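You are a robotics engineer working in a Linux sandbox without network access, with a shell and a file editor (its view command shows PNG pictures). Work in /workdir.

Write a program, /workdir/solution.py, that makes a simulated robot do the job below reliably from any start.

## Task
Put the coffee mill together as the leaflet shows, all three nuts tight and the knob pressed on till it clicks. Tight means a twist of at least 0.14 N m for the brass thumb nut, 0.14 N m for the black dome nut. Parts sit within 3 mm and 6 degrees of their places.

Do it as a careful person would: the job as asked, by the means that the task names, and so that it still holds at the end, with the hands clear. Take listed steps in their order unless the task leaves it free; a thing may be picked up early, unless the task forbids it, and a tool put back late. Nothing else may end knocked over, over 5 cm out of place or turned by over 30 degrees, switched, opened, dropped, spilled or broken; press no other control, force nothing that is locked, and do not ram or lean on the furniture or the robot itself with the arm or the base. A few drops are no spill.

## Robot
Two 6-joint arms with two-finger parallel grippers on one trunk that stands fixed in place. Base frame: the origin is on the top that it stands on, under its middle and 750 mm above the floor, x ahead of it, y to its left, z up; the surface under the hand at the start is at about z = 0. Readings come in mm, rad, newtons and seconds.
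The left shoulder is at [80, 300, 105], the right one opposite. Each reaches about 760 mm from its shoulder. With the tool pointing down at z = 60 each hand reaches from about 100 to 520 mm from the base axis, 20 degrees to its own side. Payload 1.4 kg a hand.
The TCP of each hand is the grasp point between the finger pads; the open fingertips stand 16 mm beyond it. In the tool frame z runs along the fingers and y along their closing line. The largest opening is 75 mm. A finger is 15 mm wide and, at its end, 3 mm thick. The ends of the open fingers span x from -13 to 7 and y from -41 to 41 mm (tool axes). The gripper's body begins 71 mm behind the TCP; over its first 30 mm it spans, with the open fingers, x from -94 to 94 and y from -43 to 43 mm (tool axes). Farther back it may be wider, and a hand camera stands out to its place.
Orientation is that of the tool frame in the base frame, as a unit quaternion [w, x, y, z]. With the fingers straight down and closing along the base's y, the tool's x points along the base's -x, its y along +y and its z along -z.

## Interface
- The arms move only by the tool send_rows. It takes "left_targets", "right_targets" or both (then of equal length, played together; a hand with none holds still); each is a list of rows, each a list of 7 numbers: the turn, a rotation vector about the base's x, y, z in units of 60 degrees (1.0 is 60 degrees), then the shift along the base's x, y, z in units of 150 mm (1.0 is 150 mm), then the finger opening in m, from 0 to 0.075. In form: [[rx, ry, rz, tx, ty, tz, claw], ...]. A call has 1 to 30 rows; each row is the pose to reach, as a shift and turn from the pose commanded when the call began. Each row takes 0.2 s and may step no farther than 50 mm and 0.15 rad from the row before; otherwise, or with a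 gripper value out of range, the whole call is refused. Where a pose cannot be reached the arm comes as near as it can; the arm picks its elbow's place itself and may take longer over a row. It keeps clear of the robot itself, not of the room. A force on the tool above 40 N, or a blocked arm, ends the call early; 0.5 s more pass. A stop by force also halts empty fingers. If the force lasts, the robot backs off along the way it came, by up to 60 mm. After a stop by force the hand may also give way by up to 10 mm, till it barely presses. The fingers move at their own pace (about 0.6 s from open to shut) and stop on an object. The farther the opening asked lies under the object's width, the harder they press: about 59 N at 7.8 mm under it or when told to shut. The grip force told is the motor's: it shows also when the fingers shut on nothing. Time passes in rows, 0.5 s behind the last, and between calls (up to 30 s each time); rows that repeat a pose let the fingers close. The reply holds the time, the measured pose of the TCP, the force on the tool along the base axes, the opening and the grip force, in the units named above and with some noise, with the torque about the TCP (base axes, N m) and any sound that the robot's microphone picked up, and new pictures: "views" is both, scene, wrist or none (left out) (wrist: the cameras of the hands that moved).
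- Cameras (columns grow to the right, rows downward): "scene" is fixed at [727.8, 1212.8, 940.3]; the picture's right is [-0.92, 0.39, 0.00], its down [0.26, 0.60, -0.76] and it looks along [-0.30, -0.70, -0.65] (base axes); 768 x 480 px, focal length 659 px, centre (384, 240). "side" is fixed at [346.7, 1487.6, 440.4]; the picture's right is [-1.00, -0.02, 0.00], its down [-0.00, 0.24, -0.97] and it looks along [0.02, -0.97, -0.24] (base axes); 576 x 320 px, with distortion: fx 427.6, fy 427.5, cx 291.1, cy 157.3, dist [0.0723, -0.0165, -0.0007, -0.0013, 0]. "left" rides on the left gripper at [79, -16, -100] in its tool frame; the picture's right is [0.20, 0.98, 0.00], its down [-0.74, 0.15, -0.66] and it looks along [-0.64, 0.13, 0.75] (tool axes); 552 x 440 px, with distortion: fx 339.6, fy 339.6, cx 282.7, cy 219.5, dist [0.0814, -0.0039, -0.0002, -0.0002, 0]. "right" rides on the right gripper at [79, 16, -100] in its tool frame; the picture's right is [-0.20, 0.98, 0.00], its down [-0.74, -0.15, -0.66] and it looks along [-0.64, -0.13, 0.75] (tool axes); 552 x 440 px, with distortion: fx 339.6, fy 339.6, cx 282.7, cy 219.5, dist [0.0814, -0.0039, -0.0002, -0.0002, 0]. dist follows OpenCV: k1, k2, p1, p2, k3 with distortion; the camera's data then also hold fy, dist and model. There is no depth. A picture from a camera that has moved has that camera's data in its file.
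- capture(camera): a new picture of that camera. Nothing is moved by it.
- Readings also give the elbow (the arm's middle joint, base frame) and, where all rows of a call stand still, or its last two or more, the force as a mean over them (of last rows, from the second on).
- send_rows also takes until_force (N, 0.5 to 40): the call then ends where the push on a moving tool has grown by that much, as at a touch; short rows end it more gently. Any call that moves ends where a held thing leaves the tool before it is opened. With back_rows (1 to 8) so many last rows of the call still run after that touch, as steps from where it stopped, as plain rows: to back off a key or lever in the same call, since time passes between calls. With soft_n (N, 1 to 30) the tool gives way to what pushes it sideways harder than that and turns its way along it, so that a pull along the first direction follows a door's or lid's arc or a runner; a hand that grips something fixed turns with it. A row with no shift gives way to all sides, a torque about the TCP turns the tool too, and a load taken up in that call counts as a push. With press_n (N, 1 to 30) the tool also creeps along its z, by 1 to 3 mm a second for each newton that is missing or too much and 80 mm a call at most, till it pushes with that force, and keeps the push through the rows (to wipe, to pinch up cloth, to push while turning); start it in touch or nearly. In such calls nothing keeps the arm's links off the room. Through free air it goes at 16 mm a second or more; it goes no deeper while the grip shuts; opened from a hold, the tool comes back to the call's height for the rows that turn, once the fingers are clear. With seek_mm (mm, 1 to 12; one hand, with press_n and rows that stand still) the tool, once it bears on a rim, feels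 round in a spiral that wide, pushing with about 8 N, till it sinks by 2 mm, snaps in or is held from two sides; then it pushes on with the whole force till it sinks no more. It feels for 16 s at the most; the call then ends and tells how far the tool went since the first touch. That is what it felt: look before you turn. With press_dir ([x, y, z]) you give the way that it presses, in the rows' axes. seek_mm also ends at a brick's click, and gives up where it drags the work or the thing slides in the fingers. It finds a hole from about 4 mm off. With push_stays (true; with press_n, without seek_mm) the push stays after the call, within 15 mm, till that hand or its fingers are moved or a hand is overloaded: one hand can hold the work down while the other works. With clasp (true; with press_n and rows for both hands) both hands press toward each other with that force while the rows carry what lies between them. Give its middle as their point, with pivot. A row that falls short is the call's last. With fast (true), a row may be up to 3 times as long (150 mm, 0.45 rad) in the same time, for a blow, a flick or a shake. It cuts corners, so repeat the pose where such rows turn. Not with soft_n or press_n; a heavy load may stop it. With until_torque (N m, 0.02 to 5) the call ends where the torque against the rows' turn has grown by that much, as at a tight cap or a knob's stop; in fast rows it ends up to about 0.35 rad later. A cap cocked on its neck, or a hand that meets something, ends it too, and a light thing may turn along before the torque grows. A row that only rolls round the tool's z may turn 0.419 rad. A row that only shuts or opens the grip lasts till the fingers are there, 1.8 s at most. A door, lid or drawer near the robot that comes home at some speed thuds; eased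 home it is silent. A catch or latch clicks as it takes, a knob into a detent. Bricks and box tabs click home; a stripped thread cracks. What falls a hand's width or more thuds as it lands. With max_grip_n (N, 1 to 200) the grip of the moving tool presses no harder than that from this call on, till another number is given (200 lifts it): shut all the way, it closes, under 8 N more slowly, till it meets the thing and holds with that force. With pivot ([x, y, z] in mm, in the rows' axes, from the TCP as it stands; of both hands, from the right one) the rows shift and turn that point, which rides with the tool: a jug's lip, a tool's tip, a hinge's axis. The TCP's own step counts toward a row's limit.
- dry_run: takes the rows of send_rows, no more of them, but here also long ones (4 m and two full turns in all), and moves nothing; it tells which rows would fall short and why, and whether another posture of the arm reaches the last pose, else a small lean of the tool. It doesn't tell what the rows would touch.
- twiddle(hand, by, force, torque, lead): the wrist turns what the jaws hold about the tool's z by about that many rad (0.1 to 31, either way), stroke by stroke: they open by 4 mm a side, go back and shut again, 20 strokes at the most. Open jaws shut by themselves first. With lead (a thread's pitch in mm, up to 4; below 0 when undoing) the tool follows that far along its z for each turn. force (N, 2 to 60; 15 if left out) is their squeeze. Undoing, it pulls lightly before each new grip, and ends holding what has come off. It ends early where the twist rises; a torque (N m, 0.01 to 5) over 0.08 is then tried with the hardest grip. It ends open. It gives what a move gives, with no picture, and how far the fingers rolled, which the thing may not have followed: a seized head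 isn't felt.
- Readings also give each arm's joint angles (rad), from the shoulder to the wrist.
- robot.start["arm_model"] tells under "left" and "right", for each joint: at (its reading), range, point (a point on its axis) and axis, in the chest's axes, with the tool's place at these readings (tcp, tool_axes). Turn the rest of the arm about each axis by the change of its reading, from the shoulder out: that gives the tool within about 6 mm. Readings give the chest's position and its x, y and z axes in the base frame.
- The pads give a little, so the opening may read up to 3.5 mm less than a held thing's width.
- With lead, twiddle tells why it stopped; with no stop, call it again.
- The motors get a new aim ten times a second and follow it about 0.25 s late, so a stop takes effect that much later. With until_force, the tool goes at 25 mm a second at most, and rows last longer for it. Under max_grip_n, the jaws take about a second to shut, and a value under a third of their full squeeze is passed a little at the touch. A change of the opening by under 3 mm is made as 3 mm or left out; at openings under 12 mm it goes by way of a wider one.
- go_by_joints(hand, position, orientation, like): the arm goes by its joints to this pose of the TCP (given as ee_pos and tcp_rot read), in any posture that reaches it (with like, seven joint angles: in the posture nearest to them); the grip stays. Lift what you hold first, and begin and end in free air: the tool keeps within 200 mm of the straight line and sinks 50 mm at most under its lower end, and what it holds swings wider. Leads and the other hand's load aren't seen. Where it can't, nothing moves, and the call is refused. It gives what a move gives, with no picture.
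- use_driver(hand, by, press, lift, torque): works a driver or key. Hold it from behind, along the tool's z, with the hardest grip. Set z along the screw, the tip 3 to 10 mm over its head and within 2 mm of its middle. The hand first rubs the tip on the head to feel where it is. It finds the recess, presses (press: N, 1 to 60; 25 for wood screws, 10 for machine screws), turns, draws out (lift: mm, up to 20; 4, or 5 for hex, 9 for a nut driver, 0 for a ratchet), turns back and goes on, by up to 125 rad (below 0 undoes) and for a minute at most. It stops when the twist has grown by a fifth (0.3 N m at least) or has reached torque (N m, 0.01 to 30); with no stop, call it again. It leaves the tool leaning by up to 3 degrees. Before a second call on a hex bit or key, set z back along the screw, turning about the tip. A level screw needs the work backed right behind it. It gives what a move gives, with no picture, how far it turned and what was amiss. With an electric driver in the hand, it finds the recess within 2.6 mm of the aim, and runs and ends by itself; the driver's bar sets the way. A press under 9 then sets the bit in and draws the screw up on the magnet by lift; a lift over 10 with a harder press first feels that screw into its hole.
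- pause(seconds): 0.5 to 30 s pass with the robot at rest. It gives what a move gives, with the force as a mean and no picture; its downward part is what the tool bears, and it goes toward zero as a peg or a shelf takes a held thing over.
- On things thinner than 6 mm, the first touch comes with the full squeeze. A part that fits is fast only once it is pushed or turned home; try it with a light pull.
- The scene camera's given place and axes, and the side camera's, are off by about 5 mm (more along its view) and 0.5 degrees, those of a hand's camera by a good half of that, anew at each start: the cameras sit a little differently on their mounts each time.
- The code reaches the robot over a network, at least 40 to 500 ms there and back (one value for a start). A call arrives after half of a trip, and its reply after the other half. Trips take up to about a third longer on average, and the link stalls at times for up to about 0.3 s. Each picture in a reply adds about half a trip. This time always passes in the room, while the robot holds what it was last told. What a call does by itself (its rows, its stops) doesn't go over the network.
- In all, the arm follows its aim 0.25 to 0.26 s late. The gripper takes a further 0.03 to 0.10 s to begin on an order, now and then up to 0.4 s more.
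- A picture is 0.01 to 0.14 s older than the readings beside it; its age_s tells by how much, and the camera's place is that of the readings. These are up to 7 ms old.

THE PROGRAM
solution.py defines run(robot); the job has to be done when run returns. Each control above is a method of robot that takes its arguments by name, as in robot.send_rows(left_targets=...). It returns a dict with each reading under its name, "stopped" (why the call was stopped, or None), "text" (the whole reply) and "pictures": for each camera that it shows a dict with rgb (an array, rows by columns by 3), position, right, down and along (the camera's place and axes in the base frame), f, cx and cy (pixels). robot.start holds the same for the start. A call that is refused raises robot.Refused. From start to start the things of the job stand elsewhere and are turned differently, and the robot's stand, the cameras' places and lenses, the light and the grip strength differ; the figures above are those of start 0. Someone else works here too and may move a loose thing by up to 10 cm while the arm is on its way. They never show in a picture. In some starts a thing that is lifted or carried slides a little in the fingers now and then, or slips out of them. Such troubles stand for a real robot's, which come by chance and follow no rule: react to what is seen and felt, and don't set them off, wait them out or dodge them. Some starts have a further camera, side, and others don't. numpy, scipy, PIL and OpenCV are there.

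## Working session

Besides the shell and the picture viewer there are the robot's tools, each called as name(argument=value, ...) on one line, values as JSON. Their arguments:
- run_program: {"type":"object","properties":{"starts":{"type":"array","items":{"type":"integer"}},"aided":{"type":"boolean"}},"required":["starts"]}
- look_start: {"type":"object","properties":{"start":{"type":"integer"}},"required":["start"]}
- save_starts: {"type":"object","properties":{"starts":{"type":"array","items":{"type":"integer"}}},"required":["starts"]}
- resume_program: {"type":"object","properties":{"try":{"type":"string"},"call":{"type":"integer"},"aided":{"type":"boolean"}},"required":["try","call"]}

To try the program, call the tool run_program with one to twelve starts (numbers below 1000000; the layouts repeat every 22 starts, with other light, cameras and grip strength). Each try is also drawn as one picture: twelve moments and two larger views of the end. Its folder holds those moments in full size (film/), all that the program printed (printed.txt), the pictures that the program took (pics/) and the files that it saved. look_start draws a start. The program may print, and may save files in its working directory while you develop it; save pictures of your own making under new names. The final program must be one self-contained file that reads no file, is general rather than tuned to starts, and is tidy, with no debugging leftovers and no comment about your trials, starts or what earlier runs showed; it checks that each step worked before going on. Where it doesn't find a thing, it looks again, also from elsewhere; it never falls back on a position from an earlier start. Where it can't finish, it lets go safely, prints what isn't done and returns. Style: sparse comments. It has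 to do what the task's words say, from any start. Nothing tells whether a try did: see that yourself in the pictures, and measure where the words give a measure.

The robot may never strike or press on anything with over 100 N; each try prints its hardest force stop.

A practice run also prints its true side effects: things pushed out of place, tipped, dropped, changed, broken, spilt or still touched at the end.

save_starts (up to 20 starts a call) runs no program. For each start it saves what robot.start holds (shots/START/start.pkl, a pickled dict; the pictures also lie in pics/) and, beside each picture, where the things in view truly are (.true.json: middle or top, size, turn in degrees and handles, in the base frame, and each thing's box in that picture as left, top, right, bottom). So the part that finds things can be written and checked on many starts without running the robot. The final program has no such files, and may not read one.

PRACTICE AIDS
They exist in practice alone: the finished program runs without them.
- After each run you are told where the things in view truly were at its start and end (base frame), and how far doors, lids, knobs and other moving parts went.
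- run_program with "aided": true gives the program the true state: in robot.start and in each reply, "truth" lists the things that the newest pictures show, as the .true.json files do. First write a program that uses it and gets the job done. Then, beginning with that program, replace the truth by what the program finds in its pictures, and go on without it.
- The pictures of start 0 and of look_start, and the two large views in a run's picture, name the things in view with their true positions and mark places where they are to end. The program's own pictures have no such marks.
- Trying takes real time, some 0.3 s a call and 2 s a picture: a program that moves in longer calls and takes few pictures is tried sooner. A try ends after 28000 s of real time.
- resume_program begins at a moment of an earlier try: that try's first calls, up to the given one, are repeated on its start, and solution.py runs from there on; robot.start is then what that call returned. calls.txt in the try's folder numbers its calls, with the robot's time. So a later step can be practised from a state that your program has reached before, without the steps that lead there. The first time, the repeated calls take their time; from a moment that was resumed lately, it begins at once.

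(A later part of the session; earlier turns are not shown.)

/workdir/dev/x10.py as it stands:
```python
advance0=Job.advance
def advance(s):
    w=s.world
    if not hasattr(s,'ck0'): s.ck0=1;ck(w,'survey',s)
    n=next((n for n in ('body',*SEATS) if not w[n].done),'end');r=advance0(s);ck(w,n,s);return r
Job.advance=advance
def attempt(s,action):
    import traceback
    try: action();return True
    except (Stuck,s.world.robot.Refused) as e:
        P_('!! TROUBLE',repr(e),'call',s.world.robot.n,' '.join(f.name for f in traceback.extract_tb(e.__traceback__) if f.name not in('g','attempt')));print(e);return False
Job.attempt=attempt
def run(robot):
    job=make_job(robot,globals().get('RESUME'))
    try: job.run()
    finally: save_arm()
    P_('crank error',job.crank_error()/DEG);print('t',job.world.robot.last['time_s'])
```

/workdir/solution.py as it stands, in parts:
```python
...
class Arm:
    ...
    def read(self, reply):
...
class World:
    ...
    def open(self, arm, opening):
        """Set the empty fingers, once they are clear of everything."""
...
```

```bash
cd /workdir; cat dev/H.py dev/lg.sh dev/tb.sh dev/build.py; cat dev/p1.py
```

```text
# ================= dev harness
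import pickle, time, os, builtins, sys
np.set_printoptions(precision=2, suppress=True, linewidth=220)
_log = open('log.txt', 'w')
def P_(*a): builtins.print(*a, file=_log, flush=True)
TRUE = {'coffee mill body':'body','grounds drawer':'drawer','ring burr':'ring','burr spindle':'spindle','copper hopper':'hopper','hopper lid':'lid','grind wheel':'wheel','steel crank':'crank','brass thumb nut':'nut','black dome nut':'dome','crank knob':'knob','leaflet':'easel','spindle block':'block'}
class Proxy:
    def __init__(s, robot, n=0): s._r=robot; s.start=robot.start; s.Refused=robot.Refused; s.n=n; s.truth=robot.start.get('truth'); s.t0=time.time(); s.last=None
    def __getattr__(s, k):
        f=getattr(s._r,k)
        def g(**kw):
            r=f(**kw); s.n+=1
            if r.get('truth'): s.truth=r['truth']
            if k not in('capture','dry_run'):
                s.last=r; h='right' if 'right_targets' in kw and 'left_targets' not in kw else kw.get('hand','left')
                extra=[l for l in r['text'].split('\n') if l!=r['stopped'] and not l.startswith(('stops so far','time_s','left_','right_','chest','left joints','right joints')) and l]
                if VERBOSE or extra or r['stopped']: P_('  #%d %s t%.0f n%d'%(s.n,k[:4],r.get('time_s',0),len(kw.get(h+'_targets',[]))),h[0],r.get(h+'_ee_pos'),'F',r.get(h+'_mean force',r.get(h+'_force')),'T',r.get(h+'_torque'),'w',r.get(h+'_width'),r.get(h+'_grip_force'),r['stopped'] or '',*extra)
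            return r
        return g
VERBOSE=False
def f6(d): return np.asarray(d)*[1,1,1,57.3,57.3,57.3]
def draw_(pic, items, name):
    im=(255*(pic.rgb[:,:,::-1]/255.)**.7).astype('uint8'); im=cv2.resize(im,None,fx=2,fy=2,interpolation=cv2.INTER_CUBIC)
    for uv,c in items:
        for u,v in (uv+.5)*2-.5: cv2.circle(im,(int(round(u)),int(round(v))),0,c,-1)
    if pic.size[0]==552: im=im[::-1,::-1]
    os.makedirs('o',exist_ok=True); cv2.imwrite('o/%s.jpg'%name,im,[1,90])
LAST=[None]
locate0=locate
def locate(*a):
    LAST[0]=f=locate0(*a);return f
measure0=World.measure
def measure(self,pic,camera,thing,arm=None,*a,**k):
    if not hasattr(pic,'n'): pic.n=self.robot.n; pic.items=[]
    before=inv(camera().T)@thing.T; W0=thing.node.T; f=measure0(self,pic,camera,thing,arm,*a,**k); T=inv(camera().T)@thing.T
    o=Outline(pic,thing.solid,T,self.screens(camera().T,arm,thing),1500)
    if len(o.P): pic.items.append((o.place(T)[0],(0,0,255) if f else (255,0,255))); draw_(pic,pic.items,'%04d'%pic.n)
    if f: P_('   see#%d'%pic.n,thing.name,'s%.2f p%.2f'%(f.score,f.part),'inn',f6(twist(before,f.T)).round(1),'MOVED' if f.moved else '')
    elif LAST[0]: P_('   see#%d'%pic.n,thing.name,'FAILED %.2f p%.2f'%(LAST[0].score,o.shown/o.whole),f6(twist(before,LAST[0].T)).round(1))
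    return f
World.measure=measure
def bbox_mid(t): return apply(t.T,t.solid.middle)
def versus(w,*names):
    for n in names:
        t=w[n]; c=[x for x in w.robot.truth or [] if TRUE.get(x['name'])==n.split()[0]]
        if c:
            x=min(c,key=lambda x:norm(x['centre']-bbox_mid(t))); P_('   truth',n,x['centre'],x['yaw'],x['tilt'],x['foot_top_z'],'est-true',(bbox_mid(t)-x['centre']).round(1),'yaw %.1f tilt %.1f'%(yaw_of(t.T)/DEG,tilt_of(t.T)/DEG))
def true_pose(x,solid):
    R=rz(x['yaw']*DEG)
    if TRUE[x['name']]=='knob' and x['tilt']>45: R=R@rx(KNOB_SIGN*x['tilt']*DEG) if KNOB_AXIS=='x' else R@ry(KNOB_SIGN*x['tilt']*DEG)
    T=pose(x['centre']-R@solid.middle,R)
    if x['tilt']<5 and x['foot_top_z'][0]<1: T[2,3]=0
    return T
KNOB_SIGN=1;KNOB_AXIS='y'
def seed(w,layout):
    sys.path.insert(0,'/workdir/dev'); import layouts; k=1
    for x in layouts.LAY[layout]:
        n=TRUE.get(x['name'])
        if n=='nut': n='nut %d'%k; k+=1
        if n: w[n].put(true_pose(x,w[n].solid),spread((1,1,.1),(.1,.1,1)))
    T=w['spindle'].T; w['block'].put(flat(T[0,3],T[1,3],yaw_of(T)),spread((1,1,.1),(.1,.1,1))); w['spindle'].put(pose((0,0,14)),spread((.4,.4,.1),(.5,.5,3)),w['block'],spread((.4,.4,.1),(.5,.5,3)))
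def ck(w,name,job=None):
    S=dict(n=w.robot.n,cov=w.belief.cov,nodes=[(n.T,n.total) for n in w.belief.nodes],fixed=list(w.fixed),
      things={k:(t.parent and t.parent.name,t.known,t.done,t.slack) for k,t in w.things.items()},
      arms=[(a.q,a.aim,a.bias,a.visited,a.opening,a.held and a.held.name,(a.held_width,a.load)) for a in w.arms])
    pickle.dump(S,open('ck_%s.pkl'%name,'wb'));save_arm(); P_('== CK',name,'call',w.robot.n,'real %.0f'%(time.time()-w.robot.t0))
def restore(robot,path):
    S=pickle.load(open(path,'rb')); r=Proxy(robot,S['n']); st=pickle.load(open(os.path.dirname(path)+'/start.pkl','rb')); pickle.dump(st,open('start.pkl','wb'))
    r.start=st; w=World(r); w.belief.cov=S['cov']
    for n,(T,x) in zip(w.belief.nodes,S['nodes']): n.T,n.total=T,x
    by={**w.things,'left':w.left,'right':w.right,None:None}
    for k,(p,kn,d,sl) in S['things'].items(): t=w[k]; t.parent,t.known,t.done,t.slack=by[p],kn,d,sl
    for a,(q,aim,b,v,o,h,g) in zip(w.arms,S['arms']):
        if 'left_ee_pos' in robot.start: a.read(robot.start)
        else: a.width=max(o,20)
        a.q,a.aim,a.bias,a.visited,a.opening,a.held,(a.held_width,a.load)=q,aim,b,v,o,by[h],g
    return w
def fresh(robot):
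    pickle.dump(robot.start,open('start.pkl','wb')); return World(Proxy(robot))

ARM=[]
send0=Arm.send
def send(self,aims,*a,**k):
    q0,a0=self.q,self.aim;ok=send0(self,aims,*a,**k);ARM.append((self.robot.n,self.name,q0,a0,np.array(aims),self.q,ok,self.held and self.held.name,self.force,k));return ok
Arm.send=send
def save_arm(): pickle.dump(ARM,open('arm.pkl','wb'))
def layout_of(robot):
    sys.path.insert(0,'/workdir/dev'); import layouts
    b=[x for x in robot.start['truth'] if x['name']=='coffee mill body'][0]
    return min(range(22),key=lambda k:min(norm(np.subtract(x['centre'],b['centre'])) for x in layouts.LAY[k] if x['name']==b['name']))
#!/bin/bash
# lg.sh run start n [all]
f=runs/$(printf %03d $1)_start$2/log.txt
if [ -n "$4" ]; then sed '/^Traceback/,$d' $f; else sed '/^Traceback/,$d' $f | grep -v "^   see.* s0"; fi | cut -c1-200 | tail -${3:-20}
sed -n '/^Traceback/,$p' $f | grep -E "^  File|Stuck|Error|Slipped" | sed -E 's/.*in //' | grep -v "^g$" | tr '\n' ' '; echo
#!/bin/bash
# tb.sh run start n-th-trouble lines-before
f=runs/$(printf %03d $1)_start$2/log.txt
grep -v "^   see.* s0" $f | sed -E 's/ *stops so far.*//; s/the commanded pose is now the measured one//; s/np.float64//g; s/approached as far as the arm can: //' | grep -vE "^  #.* w [0-9.]+ [0-9.]+ *$" | awk -v n=$3 '{print} /^!! TROUBLE/{k++; if(k==n) exit}' | tail -${4:-8} | cut -c1-${5:-250}
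import glob,sys
def source(extra=''):
    return ''.join(open(f).read() for f in sorted(glob.glob('/workdir/src/*.py')))+extra
if __name__=='__main__':
    open('/workdir/solution.py','w').write(source(''.join(open(f).read() for f in sys.argv[1:])))
from O import *
def world(k):
    st=pickle.load(open('/workdir/shots/%d/start.pkl'%k,'rb'));w=World(Proxy(Fake(st)));seed(w,k)
    if not w['easel'].known: w['easel'].put(flat(561,344,-PI/2),ON_TABLE)
    for a in w.arms: a.q=a.aim=a.rest
    for t in w.things.values():
        if not t.known: t.put(flat(200,100),ON_TABLE)
    K=w['knob'];m=K.middle;R=rz(yaw_of(K.T) if 0 else np.random.default_rng(k).uniform(-3,3))@ry(80.4*DEG);T=pose(m-R@K.solid.middle,R);T[2,3]-=apply(T,K.solid.hull)[:,2].min();K.put(T,ON_TABLE)
    return w
def pol(w,T): d=T[:3,3]-w.left.base[:3,3];return '%d/%d/%d'%(math.hypot(*d[:2]),bearing(d)/DEG,yaw_of(T)/DEG)
if __name__=='__main__':
  for k in map(int,sys.argv[1:]):
    w=world(k);P=Planner(w);w.mark_table();t0=time.time();out=[]
    def shift(m): m.thing.put(m.goal,ON_TABLE);out.append('[%s %s>%s%s]'%(m.arm.name[0],m.thing.name,pol(w,m.goal),'L'*(tilt_of(m.goal)>.3)))
    try:
        was=pol(w,w['body'].T);mv=P.choose_site();out.append('site %s>%s t%.0f'%(was,pol(w,P.site) if mv else '',time.time()-t0))
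        for t,b,_ in list(P.in_the_way(P.site[None],np.array([mv]))):
            if b[0]:
                m=P.to_spot(t)
                if m: shift(m)
                else: out.append('NOCLEAR '+t.name)
        if mv:
            m=P.to_site(P.site)
            if not m: out.append('NOWAY')
            w['body'].put(P.site,ON_TABLE)
        w['body'].done=True
        for n in SEATS:
            t=w[n]
            if not t.known: continue
            for i in range(4):
                m=P.to_seat(t)
                if m: break
                r=P.to_spot(t) or P.to_clear(t,P.can_take)
                if not r and (r:=P.nudging(t)): out.append('[nudge %s %s l%d %s]'%(n,r[0].name[0],math.acos(-r[2][2,2])/DEG,r[3][:2].round()));t.put(shifted(t.T,r[3]*.6),ON_TABLE);continue
                if not r: break
                shift(r)
            if m: out.append('%s:%s%d'%(n[:2],m.arm.name[0],math.acos(-m.G[2,2])/DEG))
            else: out.append('FAIL '+n)
            t.put(m.goal if m and n!='crank' else pose(SEATS[n].place) if n!='spindle' else pose(SEATS[n].place),ON_TABLE,w[SEATS[n].parent]);t.done=True
            if n=='spindle': t.node.T=pose(SEATS[n].place)
            if t.kind in('nut','dome'): p=P.turning(t,P.site,P.mill(P.site)+[(x.solid,x.T) for x in P.loose()]);out.append('(%s%d)'%(p[1].name[0],(p[3][0]-p[3][1])/DEG) if p else 'NOTURN')
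    except Stuck as e: out.append(str(e))
    print(k,*out,'t%.0f'%(time.time()-t0),flush=True)
```

```bash
cd /workdir; python dev/build.py dev/H.py dev/F0.py dev/x10.py; python -c "
import ast;ast.parse(open('solution.py').read())"; cd dev; timeout 500 python p1.py 1 4 7 10 2>&1 | cut -c1-400
```

```text
1 site 225/35/-3>280/1/180 t5 dr:l6 ri:l6 sp:l11 ho:l24 nu:l11 (l142) nu:l11 (l187) li:l18 wh:l18 cr:l18 do:l36 (l119) [l knob>156/56/79L] [l knob>408/53/59] kn:l24 t20
4 site 170/16/-79>260/13/-15 t5 dr:l6 ri:l29 sp:l11 ho:l24 nu:l11 (l210) nu:l11 (l90) li:l18 wh:l18 cr:l18 do:l18 (l112) kn:l29 t15
7 site 239/10/75>260/-6/165 t5 dr:l6 ri:l6 sp:l11 ho:l24 nu:l11 (l150) nu:l11 (l187) li:l18 wh:l18 cr:l18 do:l18 (l135) [l knob>173/68/103L] [l knob>432/56/59] kn:l29 t22
10 site 376/-30/-130> t7 [l crank>450/3/-165] dr:l6 ri:r24 sp:l18 ho:l36 nu:l18 (l157) [l nut 2>408/17/90] nu:l11 (l135) li:l24 wh:r36 cr:l24 [r dome>234/-39/29] do:l24 (l135) kn:l29 t26
```

run_program(starts=[287,288,289,290,292,293,295,296,297,303,305,307], aided=true)

```text
start 287: the program ran to its end; ended at 1336 s after 647 calls; force stops 0; side effects: none; picture: runs/032_start287/film.png
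truly, at the start (base frame, mm): coffee mill body middle [243.0, 432.0, 47.0], turned -3.0 degrees; grounds drawer middle [64.0, 498.0, 21.0], turned 1.0 degrees; ring burr middle [326.0, 173.0, 11.0], turned 57.0 degrees; burr spindle middle [168.0, 219.0, 63.0], turned -69.0 degrees; copper hopper middle [34.0, 725.0, 23.0], turned 26.0 degrees; hopper lid middle [203.0, 11.0, 7.0], turned 39.0 degrees; grind wheel middle [253.0, 176.0, 5.0], turned 79.0 degrees; steel crank middle [341.0, 24.0, 12.0], turned -138.0 degrees; brass thumb nut middle [441.0, 448.0, 8.0], turned 102.0 degrees; brass thumb nut middle [210.0, 611.0, 8.0], turned -29.0 degrees; black dome nut middle [151.0, 313.0, 10.0], turned -52.0 degrees; crank knob middle [331.0, 619.0, 13.0], turned 138.0 degrees; ring shelf middle [341.0, -270.0, 6.0], turned -90.0 degrees; wooden pillar middle [228.0, -280.0, 60.0], turned -90.0 degrees; wooden pillar middle [228.0, -330.0, 60.0], turned -90.0 degrees; wooden pillar middle [228.0, -380.0, 60.0], turned -90.0 degrees
truly, at the end (base frame, mm): coffee mill body middle [328.0, 317.0, 47.0], turned -165.0 degrees; grounds drawer middle [321.0, 344.0, 31.0], turned -165.0 degrees; ring burr middle [327.0, 318.0, 73.0], turned 16.0 degrees; copper hopper middle [328.0, 318.0, 99.0], turned 15.0 degrees; hopper lid middle [328.0, 318.0, 129.0], turned 97.0 degrees; grind wheel middle [328.0, 318.0, 141.0], turned 104.0 degrees; steel crank middle [288.0, 306.0, 158.0], turned -163.0 degrees; brass thumb nut middle [292.0, 256.0, 89.0], turned 59.0 degrees; brass thumb nut middle [364.0, 381.0, 89.0], turned -91.0 degrees; black dome nut middle [327.0, 318.0, 164.0], turned -56.0 degrees; crank knob middle [245.0, 293.0, 173.0], turned 152.0 degrees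; wooden pillar middle [228.0, -380.0, 60.0], turned -90.0 degrees; valve needle middle [202.0, -428.0, 62.0], turned -90.0 degrees; wooden pillar middle [176.0, -380.0, 60.0], turned -90.0 degrees; wooden pillar middle [228.0, -330.0, 60.0], turned -90.0 degrees; wooden pillar middle [176.0, -330.0, 60.0], turned -90.0 degrees
The mill is put together.
t 1335.8

start 288: the program ran to its end; ended at 1955 s after 951 calls; force stops 0; side effects: none; picture: runs/032_start288/film.png
truly, at the start (base frame, mm): coffee mill body middle [387.0, 228.0, 47.0], turned -42.0 degrees; grounds drawer middle [258.0, 473.0, 21.0], turned -17.0 degrees; ring burr middle [96.0, 101.0, 11.0], turned -137.0 degrees; burr spindle middle [240.0, 168.0, 63.0], turned -126.0 degrees; copper hopper middle [669.0, 577.0, 23.0], turned 126.0 degrees; hopper lid middle [173.0, -49.0, 7.0], turned 123.0 degrees; grind wheel middle [-3.0, 228.0, 5.0], turned -61.0 degrees; steel crank middle [116.0, 407.0, 12.0], turned 155.0 degrees; brass thumb nut middle [701.0, 433.0, 8.0], turned -168.0 degrees; black dome nut middle [313.0, 142.0, 10.0], turned -20.0 degrees; crank knob middle [508.0, 295.0, 13.0], turned 133.0 degrees; leaflet middle [598.0, 88.0, 133.0], turned -128.0 degrees; spindle block middle [240.0, 168.0, 7.0], turned -126.0 degrees
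truly, at the end (base frame, mm): coffee mill body middle [410.0, 212.0, 47.0], turned -150.0 degrees; grounds drawer middle [396.0, 237.0, 31.0], turned -150.0 degrees; ring burr middle [409.0, 213.0, 73.0], turned -150.0 degrees; burr spindle middle [409.0, 213.0, 111.0], turned 106.0 degrees; copper hopper middle [409.0, 214.0, 99.0], turned 29.0 degrees; hopper lid middle [409.0, 213.0, 129.0], turned -179.0 degrees; grind wheel middle [408.0, 213.0, 141.0], turned 54.0 degrees; steel crank middle [373.0, 192.0, 158.0], turned -149.0 degrees; brass thumb nut middle [428.0, 283.0, 89.0], turned 171.0 degrees; black dome nut middle [408.0, 213.0, 164.0], turned 31.0 degrees; crank knob middle [335.0, 169.0, 173.0], turned 172.0 degrees
the dome does not go in
The mill is put together.
t 1955.1

start 289: the program ran to its end; ended at 2750 s after 1130 calls; force stops 3, the hardest at 64 N; side effects: none; picture: runs/032_start289/film.png
truly, at the start (base frame, mm): coffee mill body middle [282.0, 364.0, 47.0], turned -11.0 degrees; grounds drawer middle [365.0, 145.0, 21.0], turned 54.0 degrees; ring burr middle [201.0, 138.0, 11.0], turned -145.0 degrees; burr spindle middle [115.0, 86.0, 63.0], turned -163.0 degrees; copper hopper middle [411.0, 560.0, 23.0], turned 111.0 degrees; hopper lid middle [-94.0, 75.0, 7.0], turned 134.0 degrees; grind wheel middle [311.0, 24.0, 5.0], turned -104.0 degrees; steel crank middle [242.0, -61.0, 12.0], turned -135.0 degrees; brass thumb nut middle [454.0, 394.0, 8.0], turned 147.0 degrees; brass thumb nut middle [226.0, 228.0, 8.0], turned -44.0 degrees; black dome nut middle [37.0, 132.0, 10.0], turned 118.0 degrees; crank knob middle [593.0, 490.0, 13.0], turned -92.0 degrees; leaflet middle [458.0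, -35.0, 133.0], turned -136.0 degrees; spindle block middle [115.0, 86.0, 7.0], turned -163.0 degrees
truly, at the end (base frame, mm): coffee mill body middle [325.0, 341.0, 47.0], turned 24.0 degrees; grounds drawer middle [337.0, 314.0, 31.0], turned 24.0 degrees; ring burr middle [325.0, 339.0, 73.0], turned -155.0 degrees; burr spindle middle [325.0, 340.0, 111.0], turned -83.0 degrees; copper hopper middle [325.0, 339.0, 99.0], turned 24.0 degrees; hopper lid middle [326.0, 340.0, 129.0], turned -153.0 degrees; grind wheel middle [326.0, 340.0, 141.0], turned -139.0 degrees; steel crank middle [364.0, 356.0, 158.0], turned 22.0 degrees; brass thumb nut middle [351.0, 407.0, 89.0], turned 168.0 degrees; brass thumb nut middle [299.0, 272.0, 89.0], turned -1.0 degrees; black dome nut middle [326.0, 340.0, 164.0], turned 8.0 degrees; crank knob middle [405.0, 372.0, 173.0], turned -94.0 degrees
the dome does not go in
the dome is not in its place
not found: dome
The mill is put together.
t 2750.1

start 290: the program ran to its end; ended at 1678 s after 934 calls; force stops 1, the hardest at 40 N; side effects: none; picture: runs/032_start290/film.png
truly, at the start (base frame, mm): coffee mill body middle [224.0, 349.0, 47.0], turned -79.0 degrees; grounds drawer middle [164.0, 546.0, 21.0], turned 91.0 degrees; ring burr middle [-6.0, 101.0, 11.0], turned -131.0 degrees; burr spindle middle [144.0, 178.0, 63.0], turned -94.0 degrees; copper hopper middle [241.0, 719.0, 23.0], turned 14.0 degrees; hopper lid middle [362.0, 5.0, 7.0], turned -62.0 degrees; grind wheel middle [384.0, 114.0, 5.0], turned 79.0 degrees; steel crank middle [237.0, 106.0, 12.0], turned -178.0 degrees; brass thumb nut middle [360.0, 541.0, 8.0], turned -50.0 degrees; brass thumb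 nut middle [439.0, 595.0, 8.0], turned -44.0 degrees; black dome nut middle [359.0, 242.0, 10.0], turned 169.0 degrees; crank knob middle [474.0, 520.0, 13.0], turned 11.0 degrees; ring shelf middle [341.0, -320.0, 6.0], turned -90.0 degrees; leaflet middle [549.0, 258.0, 133.0], turned -95.0 degrees; wooden pillar middle [228.0, -330.0, 60.0], turned -90.0 degrees; wooden pillar middle [228.0, -380.0, 60.0], turned -90.0 degrees
truly, at the end (base frame, mm): coffee mill body middle [304.0, 366.0, 47.0], turned -15.0 degrees; grounds drawer middle [297.0, 339.0, 31.0], turned -15.0 degrees; ring burr middle [304.0, 365.0, 73.0], turned -16.0 degrees; burr spindle middle [303.0, 365.0, 111.0], turned -14.0 degrees; copper hopper middle [304.0, 364.0, 99.0], turned -16.0 degrees; hopper lid middle [362.0, 5.0, 7.0], turned -62.0 degrees; grind wheel middle [384.0, 114.0, 5.0], turned 79.0 degrees; steel crank middle [237.0, 106.0, 12.0], turned -178.0 degrees; brass thumb nut middle [364.0, 542.0, 8.0], turned -67.0 degrees; brass thumb nut middle [367.0, 401.0, 89.0], turned -86.0 degrees; black dome nut middle [359.0, 242.0, 10.0], turned 169.0 degrees; crank knob middle [474.0, 520.0, 13.0], turned 11.0 degrees; wooden pillar middle [228.0, -380.0, 60.0], turned -90.0 degrees; wooden pillar middle [228.0, -330.0, 60.0], turned -90.0 degrees; wooden pillar middle [176.0, -330.0, 60.0], turned -90.0 degrees; peg board middle [202.0, -405.0, 15.0], turned -90.0 degrees
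the nut 2 does not go in
the nut 2 does not go in
the nut 2 does not go in
the nut 2 does not go in
the nut 2 does not go in
the nut 2 does not go in
Not in place: nut 2, lid, wheel, crank, dome, knob
t 1678.0

start 292: the program ran to its end; ended at 2274 s after 742 calls; force stops 0; side effects: none; picture: runs/032_start292/film.png
truly, at the start (base frame, mm): coffee mill body middle [130.0, 463.0, 47.0], turned 163.0 degrees; grounds drawer middle [326.0, 480.0, 21.0], turned 71.0 degrees; ring burr middle [292.0, 323.0, 11.0], turned 72.0 degrees; burr spindle middle [192.0, 116.0, 63.0], turned -67.0 degrees; copper hopper middle [257.0, 734.0, 23.0], turned 16.0 degrees; hopper lid middle [325.0, 229.0, 7.0], turned -89.0 degrees; grind wheel middle [383.0, -94.0, 5.0], turned 22.0 degrees; steel crank middle [179.0, 236.0, 12.0], turned -47.0 degrees; brass thumb nut middle [49.0, 641.0, 8.0], turned -70.0 degrees; brass thumb nut middle [506.0, 647.0, 8.0], turned 123.0 degrees; black dome nut middle [130.0, -11.0, 10.0], turned -80.0 degrees; crank knob middle [416.0, 610.0, 13.0], turned 178.0 degrees; ring shelf middle [341.0, -370.0, 6.0], turned -90.0 degrees; leaflet middle [527.0, 165.0, 133.0], turned -89.0 degrees; wooden pillar middle [228.0, -380.0, 60.0], turned -90.0 degrees; wooden pillar middle [228.0, -430.0, 60.0], turned -90.0 degrees
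truly, at the end (base frame, mm): coffee mill body middle [295.0, 30.0, 47.0], turned -45.0 degrees; grounds drawer middle [275.0, 10.0, 31.0], turned -45.0 degrees; ring burr middle [292.0, 323.0, 11.0], turned 72.0 degrees; burr spindle middle [192.0, 116.0, 63.0], turned -67.0 degrees; copper hopper middle [257.0, 734.0, 23.0], turned 16.0 degrees; hopper lid middle [325.0, 229.0, 7.0], turned -89.0 degrees; grind wheel middle [383.0, -94.0, 5.0], turned 22.0 degrees; steel crank middle [179.0, 236.0, 12.0], turned -47.0 degrees; brass thumb nut middle [49.0, 641.0, 8.0], turned -70.0 degrees; brass thumb nut middle [506.0, 647.0, 8.0], turned 123.0 degrees; black dome nut middle [130.0, -11.0, 10.0], turned -80.0 degrees; crank knob middle [416.0, 610.0, 13.0], turned 178.0 degrees; wooden pillar middle [228.0, -430.0, 60.0], turned -90.0 degrees; wooden pillar middle [228.0, -380.0, 60.0], turned -90.0 degrees; wooden pillar middle [176.0, -430.0, 60.0], turned -90.0 degrees; wooden pillar middle [228.0, -480.0, 60.0], turned -90.0 degrees
the body is not where it was
not found: body
the drawer cannot be pushed in
not found: drawer
not found: drawer
not found: drawer
not found: drawer
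not found: drawer
Not in place: drawer, ring, spindle, hopper, nut 1, nut 2, lid, wheel, crank, dome, knob
t 2274.1

start 293: the program ran to its end; ended at 1420 s after 644 calls; force stops 0; side effects: none; picture: runs/032_start293/film.png
truly, at the start (base frame, mm): coffee mill body middle [295.0, 343.0, 47.0], turned 75.0 degrees; grounds drawer middle [126.0, 547.0, 21.0], turned -57.0 degrees; ring burr middle [307.0, 132.0, 11.0], turned -87.0 degrees; burr spindle middle [130.0, 155.0, 63.0], turned -102.0 degrees; copper hopper middle [95.0, 775.0, 23.0], turned 45.0 degrees; hopper lid middle [198.0, -95.0, 7.0], turned -35.0 degrees; grind wheel middle [168.0, 31.0, 5.0], turned 66.0 degrees; steel crank middle [369.0, 10.0, 12.0], turned -161.0 degrees; brass thumb nut middle [343.0, 512.0, 8.0], turned -96.0 degrees; brass thumb nut middle [297.0, 560.0, 8.0], turned -168.0 degrees; black dome nut middle [242.0, 138.0, 10.0], turned 58.0 degrees; crank knob middle [303.0, 789.0, 13.0], turned 74.0 degrees; leaflet middle [523.0, 281.0, 133.0], turned -94.0 degrees; ring shelf middle [341.0, -370.0, 6.0], turned -90.0 degrees; wooden pillar middle [228.0, -380.0, 60.0], turned -90.0 degrees; wooden pillar middle [228.0, -430.0, 60.0], turned -90.0 degrees
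truly, at the end (base frame, mm): coffee mill body middle [326.0, 280.0, 47.0], turned -180.0 degrees; grounds drawer middle [325.0, 308.0, 31.0], turned -180.0 degrees; ring burr middle [326.0, 280.0, 73.0], turned 0.0 degrees; burr spindle middle [326.0, 281.0, 111.0], turned -104.0 degrees; copper hopper middle [326.0, 281.0, 99.0], turned 0.0 degrees; hopper lid middle [326.0, 281.0, 129.0], turned 39.0 degrees; grind wheel middle [326.0, 281.0, 141.0], turned 106.0 degrees; steel crank middle [284.0, 280.0, 158.0], turned -179.0 degrees; brass thumb nut middle [377.0, 332.0, 89.0], turned -137.0 degrees; brass thumb nut middle [275.0, 230.0, 89.0], turned 111.0 degrees; black dome nut middle [325.0, 281.0, 164.0], turned -72.0 degrees; crank knob middle [240.0, 280.0, 173.0], turned -78.0 degrees; wooden pillar middle [228.0, -380.0, 60.0], turned -90.0 degrees; wooden pillar middle [228.0, -430.0, 60.0], turned -90.0 degrees; wooden pillar middle [176.0, -380.0, 60.0], turned -90.0 degrees; peg board middle [202.0, -455.0, 15.0], turned -90.0 degrees
The mill is put together.
t 1419.5

start 295: the program ran to its end; ended at 3517 s after 1503 calls; force stops 0; side effects: none; picture: runs/032_start295/film.png
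truly, at the start (base frame, mm): coffee mill body middle [290.0, 23.0, 47.0], turned 57.0 degrees; grounds drawer middle [405.0, 376.0, 21.0], turned -166.0 degrees; ring burr middle [230.0, 186.0, 11.0], turned -118.0 degrees; burr spindle middle [165.0, 109.0, 63.0], turned -138.0 degrees; copper hopper middle [520.0, 554.0, 23.0], turned 97.0 degrees; hopper lid middle [123.0, -113.0, 7.0], turned -47.0 degrees; grind wheel middle [378.0, 223.0, 5.0], turned 121.0 degrees; steel crank middle [88.0, 153.0, 12.0], turned -128.0 degrees; brass thumb nut middle [775.0, 386.0, 8.0], turned -32.0 degrees; brass thumb nut middle [606.0, 255.0, 8.0], turned 168.0 degrees; black dome nut middle [103.0, 7.0, 10.0], turned -29.0 degrees; crank knob middle [580.0, 354.0, 13.0], turned -41.0 degrees; spindle block middle [165.0, 109.0, 7.0], turned -138.0 degrees; leaflet middle [554.0, -21.0, 133.0], turned -131.0 degrees; ring shelf middle [-92.0, -361.0, 6.0], turned -135.0 degrees
truly, at the end (base frame, mm): coffee mill body middle [292.0, 14.0, 47.0], turned 136.0 degrees; grounds drawer middle [311.0, 35.0, 31.0], turned 136.0 degrees; ring burr middle [293.0, 16.0, 73.0], turned -45.0 degrees; burr spindle middle [293.0, 15.0, 111.0], turned 131.0 degrees; copper hopper middle [294.0, 15.0, 99.0], turned -45.0 degrees; hopper lid middle [293.0, 15.0, 129.0], turned -18.0 degrees; grind wheel middle [293.0, 16.0, 141.0], turned 86.0 degrees; steel crank middle [259.0, 38.0, 158.0], turned 146.0 degrees; brass thumb nut middle [221.0, 14.0, 89.0], turned 133.0 degrees; brass thumb nut middle [365.0, 16.0, 89.0], turned 122.0 degrees; black dome nut middle [293.0, 16.0, 164.0], turned 12.0 degrees; crank knob middle [587.0, 355.0, 13.0], turned -122.0 degrees
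the nut 1 is out of reach
the nut 1 is out of reach
the nut 1 is out of reach
the nut 1 is out of reach
the nut 1 is out of reach
the left hand is held up
not found: crank
the knob cannot be brought to its place
the knob cannot be brought to its place
the knob has missed its seat
the knob has missed its seat
the knob has missed its seat
Not in place: crank, knob
t 3516.6

start 296: the program ran to its end; ended at 4049 s after 1176 calls; force stops 0; side effects: none; picture: runs/032_start296/film.png
truly, at the start (base frame, mm): coffee mill body middle [387.0, 111.0, 47.0], turned -130.0 degrees; grounds drawer middle [319.0, 387.0, 21.0], turned -17.0 degrees; ring burr middle [285.0, 17.0, 11.0], turned 50.0 degrees; burr spindle middle [151.0, 80.0, 63.0], turned -120.0 degrees; copper hopper middle [485.0, 572.0, 23.0], turned -174.0 degrees; hopper lid middle [112.0, -145.0, 7.0], turned 75.0 degrees; grind wheel middle [92.0, -5.0, 5.0], turned 137.0 degrees; steel crank middle [280.0, 209.0, 12.0], turned -131.0 degrees; brass thumb nut middle [511.0, 424.0, 8.0], turned 83.0 degrees; brass thumb nut middle [708.0, 454.0, 8.0], turned 92.0 degrees; black dome nut middle [-77.0, -48.0, 10.0], turned 24.0 degrees; crank knob middle [511.0, 248.0, 13.0], turned 113.0 degrees; spindle block middle [151.0, 80.0, 7.0], turned -120.0 degrees; leaflet middle [558.0, -34.0, 133.0], turned -132.0 degrees; ring shelf middle [-92.0, -361.0, 6.0], turned -135.0 degrees; ring shelf middle [-104.0, -200.0, 6.0], turned -135.0 degrees
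truly, at the end (base frame, mm): coffee mill body middle [387.0, 111.0, 47.0], turned -130.0 degrees; grounds drawer middle [365.0, 128.0, 31.0], turned -130.0 degrees; ring burr middle [388.0, 112.0, 73.0], turned 50.0 degrees; burr spindle middle [407.0, 115.0, 111.0], turned -130.0 degrees; copper hopper middle [331.0, 90.0, 99.0], turned -23.0 degrees; hopper lid middle [112.0, -145.0, 7.0], turned 75.0 degrees; grind wheel middle [92.0, -5.0, 5.0], turned 137.0 degrees; steel crank middle [464.0, 320.0, 12.0], turned -165.0 degrees; brass thumb nut middle [511.0, 424.0, 8.0], turned 83.0 degrees; brass thumb nut middle [708.0, 454.0, 8.0], turned 92.0 degrees; black dome nut middle [-77.0, -48.0, 10.0], turned 24.0 degrees; crank knob middle [511.0, 248.0, 13.0], turned 113.0 degrees
not found: dome
not found: dome
the hopper slipped out of the fingers
not found: hopper
not found: hopper
not found: hopper
not found: hopper
not found: hopper
Not in place: hopper, nut 1, nut 2, lid, wheel, crank, dome, knob
t 4048.9

start 297: the program ran to its end; ended at 1686 s after 876 calls; force stops 0; side effects: none; picture: runs/032_start297/film.png
truly, at the start (base frame, mm): coffee mill body middle [225.0, 406.0, 47.0], turned 158.0 degrees; grounds drawer middle [280.0, 586.0, 21.0], turned 89.0 degrees; ring burr middle [304.0, 54.0, 11.0], turned 105.0 degrees; burr spindle middle [263.0, 193.0, 63.0], turned -121.0 degrees; copper hopper middle [68.0, 748.0, 23.0], turned 117.0 degrees; hopper lid middle [162.0, 23.0, 7.0], turned 65.0 degrees; grind wheel middle [80.0, 472.0, 5.0], turned -178.0 degrees; steel crank middle [370.0, 376.0, 12.0], turned -106.0 degrees; brass thumb nut middle [260.0, 717.0, 8.0], turned 145.0 degrees; brass thumb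 nut middle [405.0, 570.0, 8.0], turned 129.0 degrees; black dome nut middle [411.0, 129.0, 10.0], turned -140.0 degrees; crank knob middle [334.0, 792.0, 13.0], turned -171.0 degrees; ring shelf middle [341.0, -270.0, 6.0], turned -90.0 degrees; leaflet middle [561.0, 344.0, 133.0], turned -92.0 degrees; wooden pillar middle [228.0, -280.0, 60.0], turned -90.0 degrees; wooden pillar middle [228.0, -330.0, 60.0], turned -90.0 degrees
truly, at the end (base frame, mm): coffee mill body middle [174.0, 71.0, 47.0], turned -1.0 degrees; grounds drawer middle [172.0, 43.0, 31.0], turned -1.0 degrees; ring burr middle [173.0, 69.0, 73.0], turned -1.0 degrees; burr spindle middle [174.0, 69.0, 111.0], turned 86.0 degrees; copper hopper middle [173.0, 69.0, 99.0], turned -2.0 degrees; hopper lid middle [174.0, 69.0, 129.0], turned -134.0 degrees; grind wheel middle [174.0, 69.0, 141.0], turned 8.0 degrees; steel crank middle [215.0, 69.0, 158.0], turned 0.0 degrees; brass thumb nut middle [122.0, 20.0, 89.0], turned -16.0 degrees; brass thumb nut middle [226.0, 119.0, 89.0], turned 14.0 degrees; black dome nut middle [174.0, 69.0, 165.0], turned -45.0 degrees; crank knob middle [259.0, 68.0, 174.0], turned 162.0 degrees; wooden pillar middle [228.0, -380.0, 60.0], turned -90.0 degrees; wooden pillar middle [176.0, -380.0, 60.0], turned -90.0 degrees; wooden pillar middle [228.0, -330.0, 60.0], turned -90.0 degrees; wooden pillar middle [176.0, -330.0, 60.0], turned -90.0 degrees
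the dome is not in its place
the fingers have lost the dome
The mill is put together.
t 1685.8

start 303: the program ran to its end; ended at 1518 s after 719 calls; force stops 0; side effects: none; picture: runs/032_start303/film.png
truly, at the start (base frame, mm): coffee mill body middle [224.0, 350.0, 47.0], turned 90.0 degrees; grounds drawer middle [202.0, 500.0, 21.0], turned -87.0 degrees; ring burr middle [370.0, 282.0, 11.0], turned -8.0 degrees; burr spindle middle [279.0, 173.0, 63.0], turned -90.0 degrees; copper hopper middle [226.0, 821.0, 23.0], turned 65.0 degrees; hopper lid middle [388.0, 14.0, 7.0], turned -3.0 degrees; grind wheel middle [111.0, 164.0, 5.0], turned -124.0 degrees; steel crank middle [215.0, 34.0, 12.0], turned 19.0 degrees; brass thumb nut middle [392.0, 626.0, 8.0], turned 160.0 degrees; brass thumb nut middle [-1.0, 459.0, 8.0], turned 147.0 degrees; black dome nut middle [210.0, 94.0, 10.0], turned 92.0 degrees; crank knob middle [46.0, 593.0, 13.0], turned -12.0 degrees; ring shelf middle [341.0, -320.0, 6.0], turned -90.0 degrees; leaflet middle [535.0, 379.0, 133.0], turned -91.0 degrees; wooden pillar middle [228.0, -330.0, 60.0], turned -90.0 degrees; wooden pillar middle [228.0, -380.0, 60.0], turned -90.0 degrees
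truly, at the end (base frame, mm): coffee mill body middle [337.0, 314.0, 47.0], turned 180.0 degrees; grounds drawer middle [338.0, 342.0, 31.0], turned 180.0 degrees; ring burr middle [337.0, 315.0, 73.0], turned 0.0 degrees; burr spindle middle [337.0, 315.0, 111.0], turned -104.0 degrees; copper hopper middle [337.0, 315.0, 99.0], turned -1.0 degrees; hopper lid middle [337.0, 315.0, 129.0], turned 31.0 degrees; grind wheel middle [337.0, 315.0, 141.0], turned -108.0 degrees; steel crank middle [295.0, 314.0, 158.0], turned -179.0 degrees; brass thumb nut middle [286.0, 264.0, 89.0], turned 73.0 degrees; brass thumb nut middle [388.0, 366.0, 89.0], turned 6.0 degrees; black dome nut middle [336.0, 315.0, 164.0], turned -14.0 degrees; crank knob middle [251.0, 314.0, 173.0], turned -127.0 degrees; wooden pillar middle [228.0, -430.0, 60.0], turned -90.0 degrees; wooden pillar middle [228.0, -380.0, 60.0], turned -90.0 degrees; wooden pillar middle [176.0, -430.0, 60.0], turned -90.0 degrees; wooden pillar middle [176.0, -380.0, 60.0], turned -90.0 degrees
the nut 1 slipped out of the fingers
The mill is put together.
t 1517.9

start 305: the program ran to its end; ended at 2198 s after 975 calls; force stops 1, the hardest at 40 N; side effects: none; picture: runs/032_start305/film.png
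truly, at the start (base frame, mm): coffee mill body middle [360.0, 249.0, 47.0], turned -149.0 degrees; grounds drawer middle [362.0, 473.0, 21.0], turned -48.0 degrees; ring burr middle [140.0, 53.0, 11.0], turned 121.0 degrees; burr spindle middle [268.0, 92.0, 63.0], turned -171.0 degrees; copper hopper middle [687.0, 371.0, 23.0], turned 24.0 degrees; hopper lid middle [141.0, -99.0, 7.0], turned -148.0 degrees; grind wheel middle [81.0, 102.0, 5.0], turned -17.0 degrees; steel crank middle [169.0, 343.0, 12.0], turned 176.0 degrees; brass thumb nut middle [544.0, 531.0, 8.0], turned -171.0 degrees; brass thumb nut middle [561.0, 330.0, 8.0], turned -29.0 degrees; black dome nut middle [-34.0, 125.0, 10.0], turned -109.0 degrees; crank knob middle [797.0, 528.0, 13.0], turned -25.0 degrees; leaflet middle [513.0, 63.0, 133.0], turned -140.0 degrees; spindle block middle [268.0, 92.0, 7.0], turned -171.0 degrees
truly, at the end (base frame, mm): coffee mill body middle [361.0, 249.0, 47.0], turned -149.0 degrees; grounds drawer middle [347.0, 273.0, 31.0], turned -149.0 degrees; ring burr middle [359.0, 250.0, 73.0], turned -150.0 degrees; burr spindle middle [360.0, 249.0, 111.0], turned -74.0 degrees; copper hopper middle [360.0, 249.0, 99.0], turned 31.0 degrees; hopper lid middle [360.0, 249.0, 129.0], turned -85.0 degrees; grind wheel middle [360.0, 249.0, 141.0], turned 27.0 degrees; steel crank middle [324.0, 228.0, 158.0], turned -149.0 degrees; brass thumb nut middle [342.0, 180.0, 88.0], turned 109.0 degrees; brass thumb nut middle [378.0, 320.0, 89.0], turned -40.0 degrees; black dome nut middle [359.0, 249.0, 164.0], turned -83.0 degrees; crank knob middle [382.0, 157.0, 13.0], turned -82.0 degrees
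the knob is not in its place
the knob slipped out of the fingers
the knob has missed its seat
the knob is not in its place
the knob is out of reach
the knob is out of reach
Not in place: knob
t 2197.4

start 307: the program ran to its end; ended at 1908 s after 775 calls; force stops 1, the hardest at 40 N; side effects: none; picture: runs/032_start307/film.png
truly, at the start (base frame, mm): coffee mill body middle [395.0, 213.0, 47.0], turned 124.0 degrees; grounds drawer middle [423.0, 462.0, 21.0], turned -57.0 degrees; ring burr middle [210.0, 377.0, 11.0], turned 74.0 degrees; burr spindle middle [187.0, 202.0, 63.0], turned -104.0 degrees; copper hopper middle [541.0, 617.0, 23.0], turned 113.0 degrees; hopper lid middle [37.0, 131.0, 7.0], turned 140.0 degrees; grind wheel middle [193.0, -112.0, 5.0], turned -175.0 degrees; steel crank middle [245.0, 50.0, 12.0], turned 174.0 degrees; brass thumb nut middle [535.0, 288.0, 8.0], turned -147.0 degrees; brass thumb nut middle [614.0, 528.0, 8.0], turned 119.0 degrees; black dome nut middle [234.0, 281.0, 10.0], turned -159.0 degrees; crank knob middle [685.0, 349.0, 13.0], turned 177.0 degrees; spindle block middle [187.0, 202.0, 7.0], turned -104.0 degrees; leaflet middle [509.0, -3.0, 133.0], turned -133.0 degrees; ring shelf middle [-92.0, -290.0, 6.0], turned -135.0 degrees
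truly, at the end (base frame, mm): coffee mill body middle [395.0, 213.0, 47.0], turned 124.0 degrees; grounds drawer middle [418.0, 227.0, 31.0], turned 124.0 degrees; ring burr middle [396.0, 213.0, 73.0], turned -56.0 degrees; burr spindle middle [395.0, 213.0, 111.0], turned -63.0 degrees; copper hopper middle [395.0, 213.0, 99.0], turned -57.0 degrees; hopper lid middle [395.0, 213.0, 129.0], turned -180.0 degrees; grind wheel middle [395.0, 214.0, 141.0], turned -123.0 degrees; steel crank middle [371.0, 248.0, 158.0], turned 125.0 degrees; brass thumb nut middle [325.0, 227.0, 89.0], turned -69.0 degrees; brass thumb nut middle [466.0, 199.0, 89.0], turned 67.0 degrees; black dome nut middle [395.0, 214.0, 165.0], turned 16.0 degrees; crank knob middle [346.0, 285.0, 173.0], turned 134.0 degrees
the nut 1 slipped out of the fingers
The mill is put together.
t 1907.9
```

```bash
cd /workdir; grep -n "== CK\|TROUBLE" runs/032_start290/log.txt | cut -c1-160; dev/tb.sh 32 290 1 45 200
```

```text
57:== CK survey call 64 t 288.4 real 675
71:== CK body call 84 t 328.1 real 729
100:== CK drawer call 125 t 389.6 real 809
120:== CK ring call 153 t 434.0 real 868
147:== CK spindle call 181 t 474.8 real 923
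184:== CK hopper call 228 t 544.3 real 1034
236:== CK nut 1 call 294 t 709.3 real 1364
304:!! TROUBLE Stuck('the nut 2 does not go in') call 358 work advance advance fit_nut insert
443:!! TROUBLE Stuck('the nut 2 does not go in') call 504 work advance advance fit_nut insert
582:!! TROUBLE Stuck('the nut 2 does not go in') call 652 work advance advance fit_nut insert
657:!! TROUBLE Stuck('the nut 2 does not go in') call 728 work advance advance fit_nut insert
772:!! TROUBLE Stuck('the nut 2 does not go in') call 850 work advance advance fit_nut insert
844:!! TROUBLE Stuck('the nut 2 does not go in') call 923 work advance advance fit_nut insert
  stroke 142>-60 at -59 f15 True tq 0.08 h3.5 w20.0
  stroke 142>-60 at -59 f15 True tq 0.09 h2.9 w21.2
  stroke 142>-60 at -59 f15 True tq 0.00 h2.4 w20.2
  stroke 142>-60 at -59 f15 True tq 0.11 h1.8 w21.2
  stroke 142>-60 at -59 f15 True tq 0.05 h1.2 w20.0
  stroke 142>-60 at -59 f15 True tq 0.09 h0.7 w21.3
  #281 send t692 n15 l [366.9, 400.6, 99.5] F [-1.8, 0.4, -0.3] T [-0.09, 0.05, -0.04] w 20.2 11.0 stopped in row 12 (left hand): the torque grew by the amount asked; 
  stroke 142>-60 at 1 f15 False tq -0.01 h0.3 w20.2
  #284 send t698 n30 l [372.6, 403.3, 99.5] F [0.3, 0.8, -0.6] T [0.17, -0.11, -0.14] w 19.4 58.5 stopped in row 3 (left hand): the torque grew by the amount asked; 
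  stroke 142>-60 at 133 f200 False tq -0.04 h0.3 w19.4
  #287 send t701 n30 l [372.4, 403.9, 99.3] F [0.0, 0.1, 0.3] T [0.1, -0.02, -0.09] w 19.4 58.0 stopped in row 4 (left hand): the torque grew by the amount asked; 
  stroke 142>-60 at 132 f200 False tq 0.00 h0.2 w19.4
  #290 send t705 n30 l [371.3, 406.1, 99.3] F [0.8, 0.9, 0.7] T [0.05, 0.01, -0.1] w 19.2 58.4 stopped in row 3 (left hand): the torque grew by the amount asked; 
  stroke 142>-60 at 131 f200 False tq -0.02 h0.2 w19.2
  tighten (True, 'nut 1', 'left', (-0.9902680687415704))
   truth nut 1 [366.0, 401.0, 89.0] -87.0 0 [81.0, 96.0] est-true [ 3.7 13.  -0.9] yaw -15.2 tilt 0.6
  seated (True, 'nut 1', array([-0.31,  0.31,  0.2 ]), 'tilt 0.6', None)
== CK nut 1 call 294 t 709.3 real 1364
  to_seat nut 2 left w22 lean6 q[0.69 0.56 1.5  0.97 0.01 0.16]
   truth nut 2 [360.0, 540.0, 49.0] -50.0 1 [41.0, 56.0] est-true [ 3.4 15.1 -0. ] yaw -0.5 tilt 1.0
  take (True, 'nut 2', 20.7, 'level 4.1/4.5', 'call', 309, 't', 727.5, None)
   see#311 drawer FAILED 0.48 p0.46 [ 3.   1.2 -3.3  1.3 -0.3  0.7]
   see#313 drawer FAILED 0.54 p0.46 [ 1.2  0.7 -1.5  0.2  0.9  0.6]
  sink 8.0 [ 0.7  0.5 11.8  0.1 -0.3  0.1] F[ 0.2 -0.3  4.6]
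   see#316 drawer FAILED 0.53 p0.46 [ 1.6  1.  -1.6  0.3  0.8  0.7]
  peck (12.5, False, array([-1.3, -1.4, 12.9,  0.1, -0.2,  0.1]))
   see#325 drawer FAILED 0.53 p0.46 [ 0.6  0.4 -0.8  0.5  1.3  0.5]
  sink 8.0 [ 0.7  0.4 11.9  0.2 -0.1 -0.1] F[0.7 0.7 4.3]
   see#327 drawer FAILED 0.52 p0.46 [ 2.1  0.8 -2.3  0.3  0.6  0.4]
  peck (12.5, False, array([-0.2,  0.8, 10.8,  0.5, -0.5,  0.1]))
   see#336 drawer FAILED 0.56 p0.46 [ 1.6  1.1 -1.6  0.2  0.7  0.7]
  sink 8.0 [ 1.2  0.6 12.7  0.4 -0.5  0.9] F[ 0.9 -0.1  5.6]
  peck (12.5, True, array([ 0.4,  0.4, 10.2,  0.5, -0.6,  0.7]))
  sink 2.2 [ 0.4  0.3  9.7  0.7 -0.5  0.7] F[-1.6 -0.7  8.2]
  sink -2.7 [ 0.5  0.5  8.6  1.1 -0.9  0.7] F[-2.5 -0.8 10.2]
  sink 21.0 [ 0.1 -0.2 20.2  0.2 -0.   1. ] F[-1.2 -0.3 -1.8]
   see#344 drawer FAILED 0.54 p0.36 [ 2.4  0.3 -1.9  1.2 -0.7  0.3]
   see#346 drawer FAILED 0.53 p0.36 [ 3.1  0.7 -2.5  1.2 -1.   0.3]
  sink 8.0 [ 0.1  0.2 11.2  0.   0.  -0. ] F[1.6 0.1 3.8]
   see#351 drawer FAILED 0.53 p0.36 [ 2.8  0.6 -2.7  1.4 -0.9  0.2]
  peck (12.5, True, array([ 0.5, -0.4, 10.5,  0.4, -0.6, -0.2]))
  sink 2.2 [ 0.5  0.  10.   0.6 -0.5 -0.1] F[-0.9 -0.3  8.2]
  sink -2.7 [ 0.2  0.1  9.1  0.8 -0.6 -0.1] F[-1.7  0.4 10.1]
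  sink 21.0 [ 0.4  0.1 20.7  0.   0.2 -0.1] F[-1.1 -1.  -1.6]
!! TROUBLE Stuck('the nut 2 does not go in') call 358 work advance advance fit_nut insert
```

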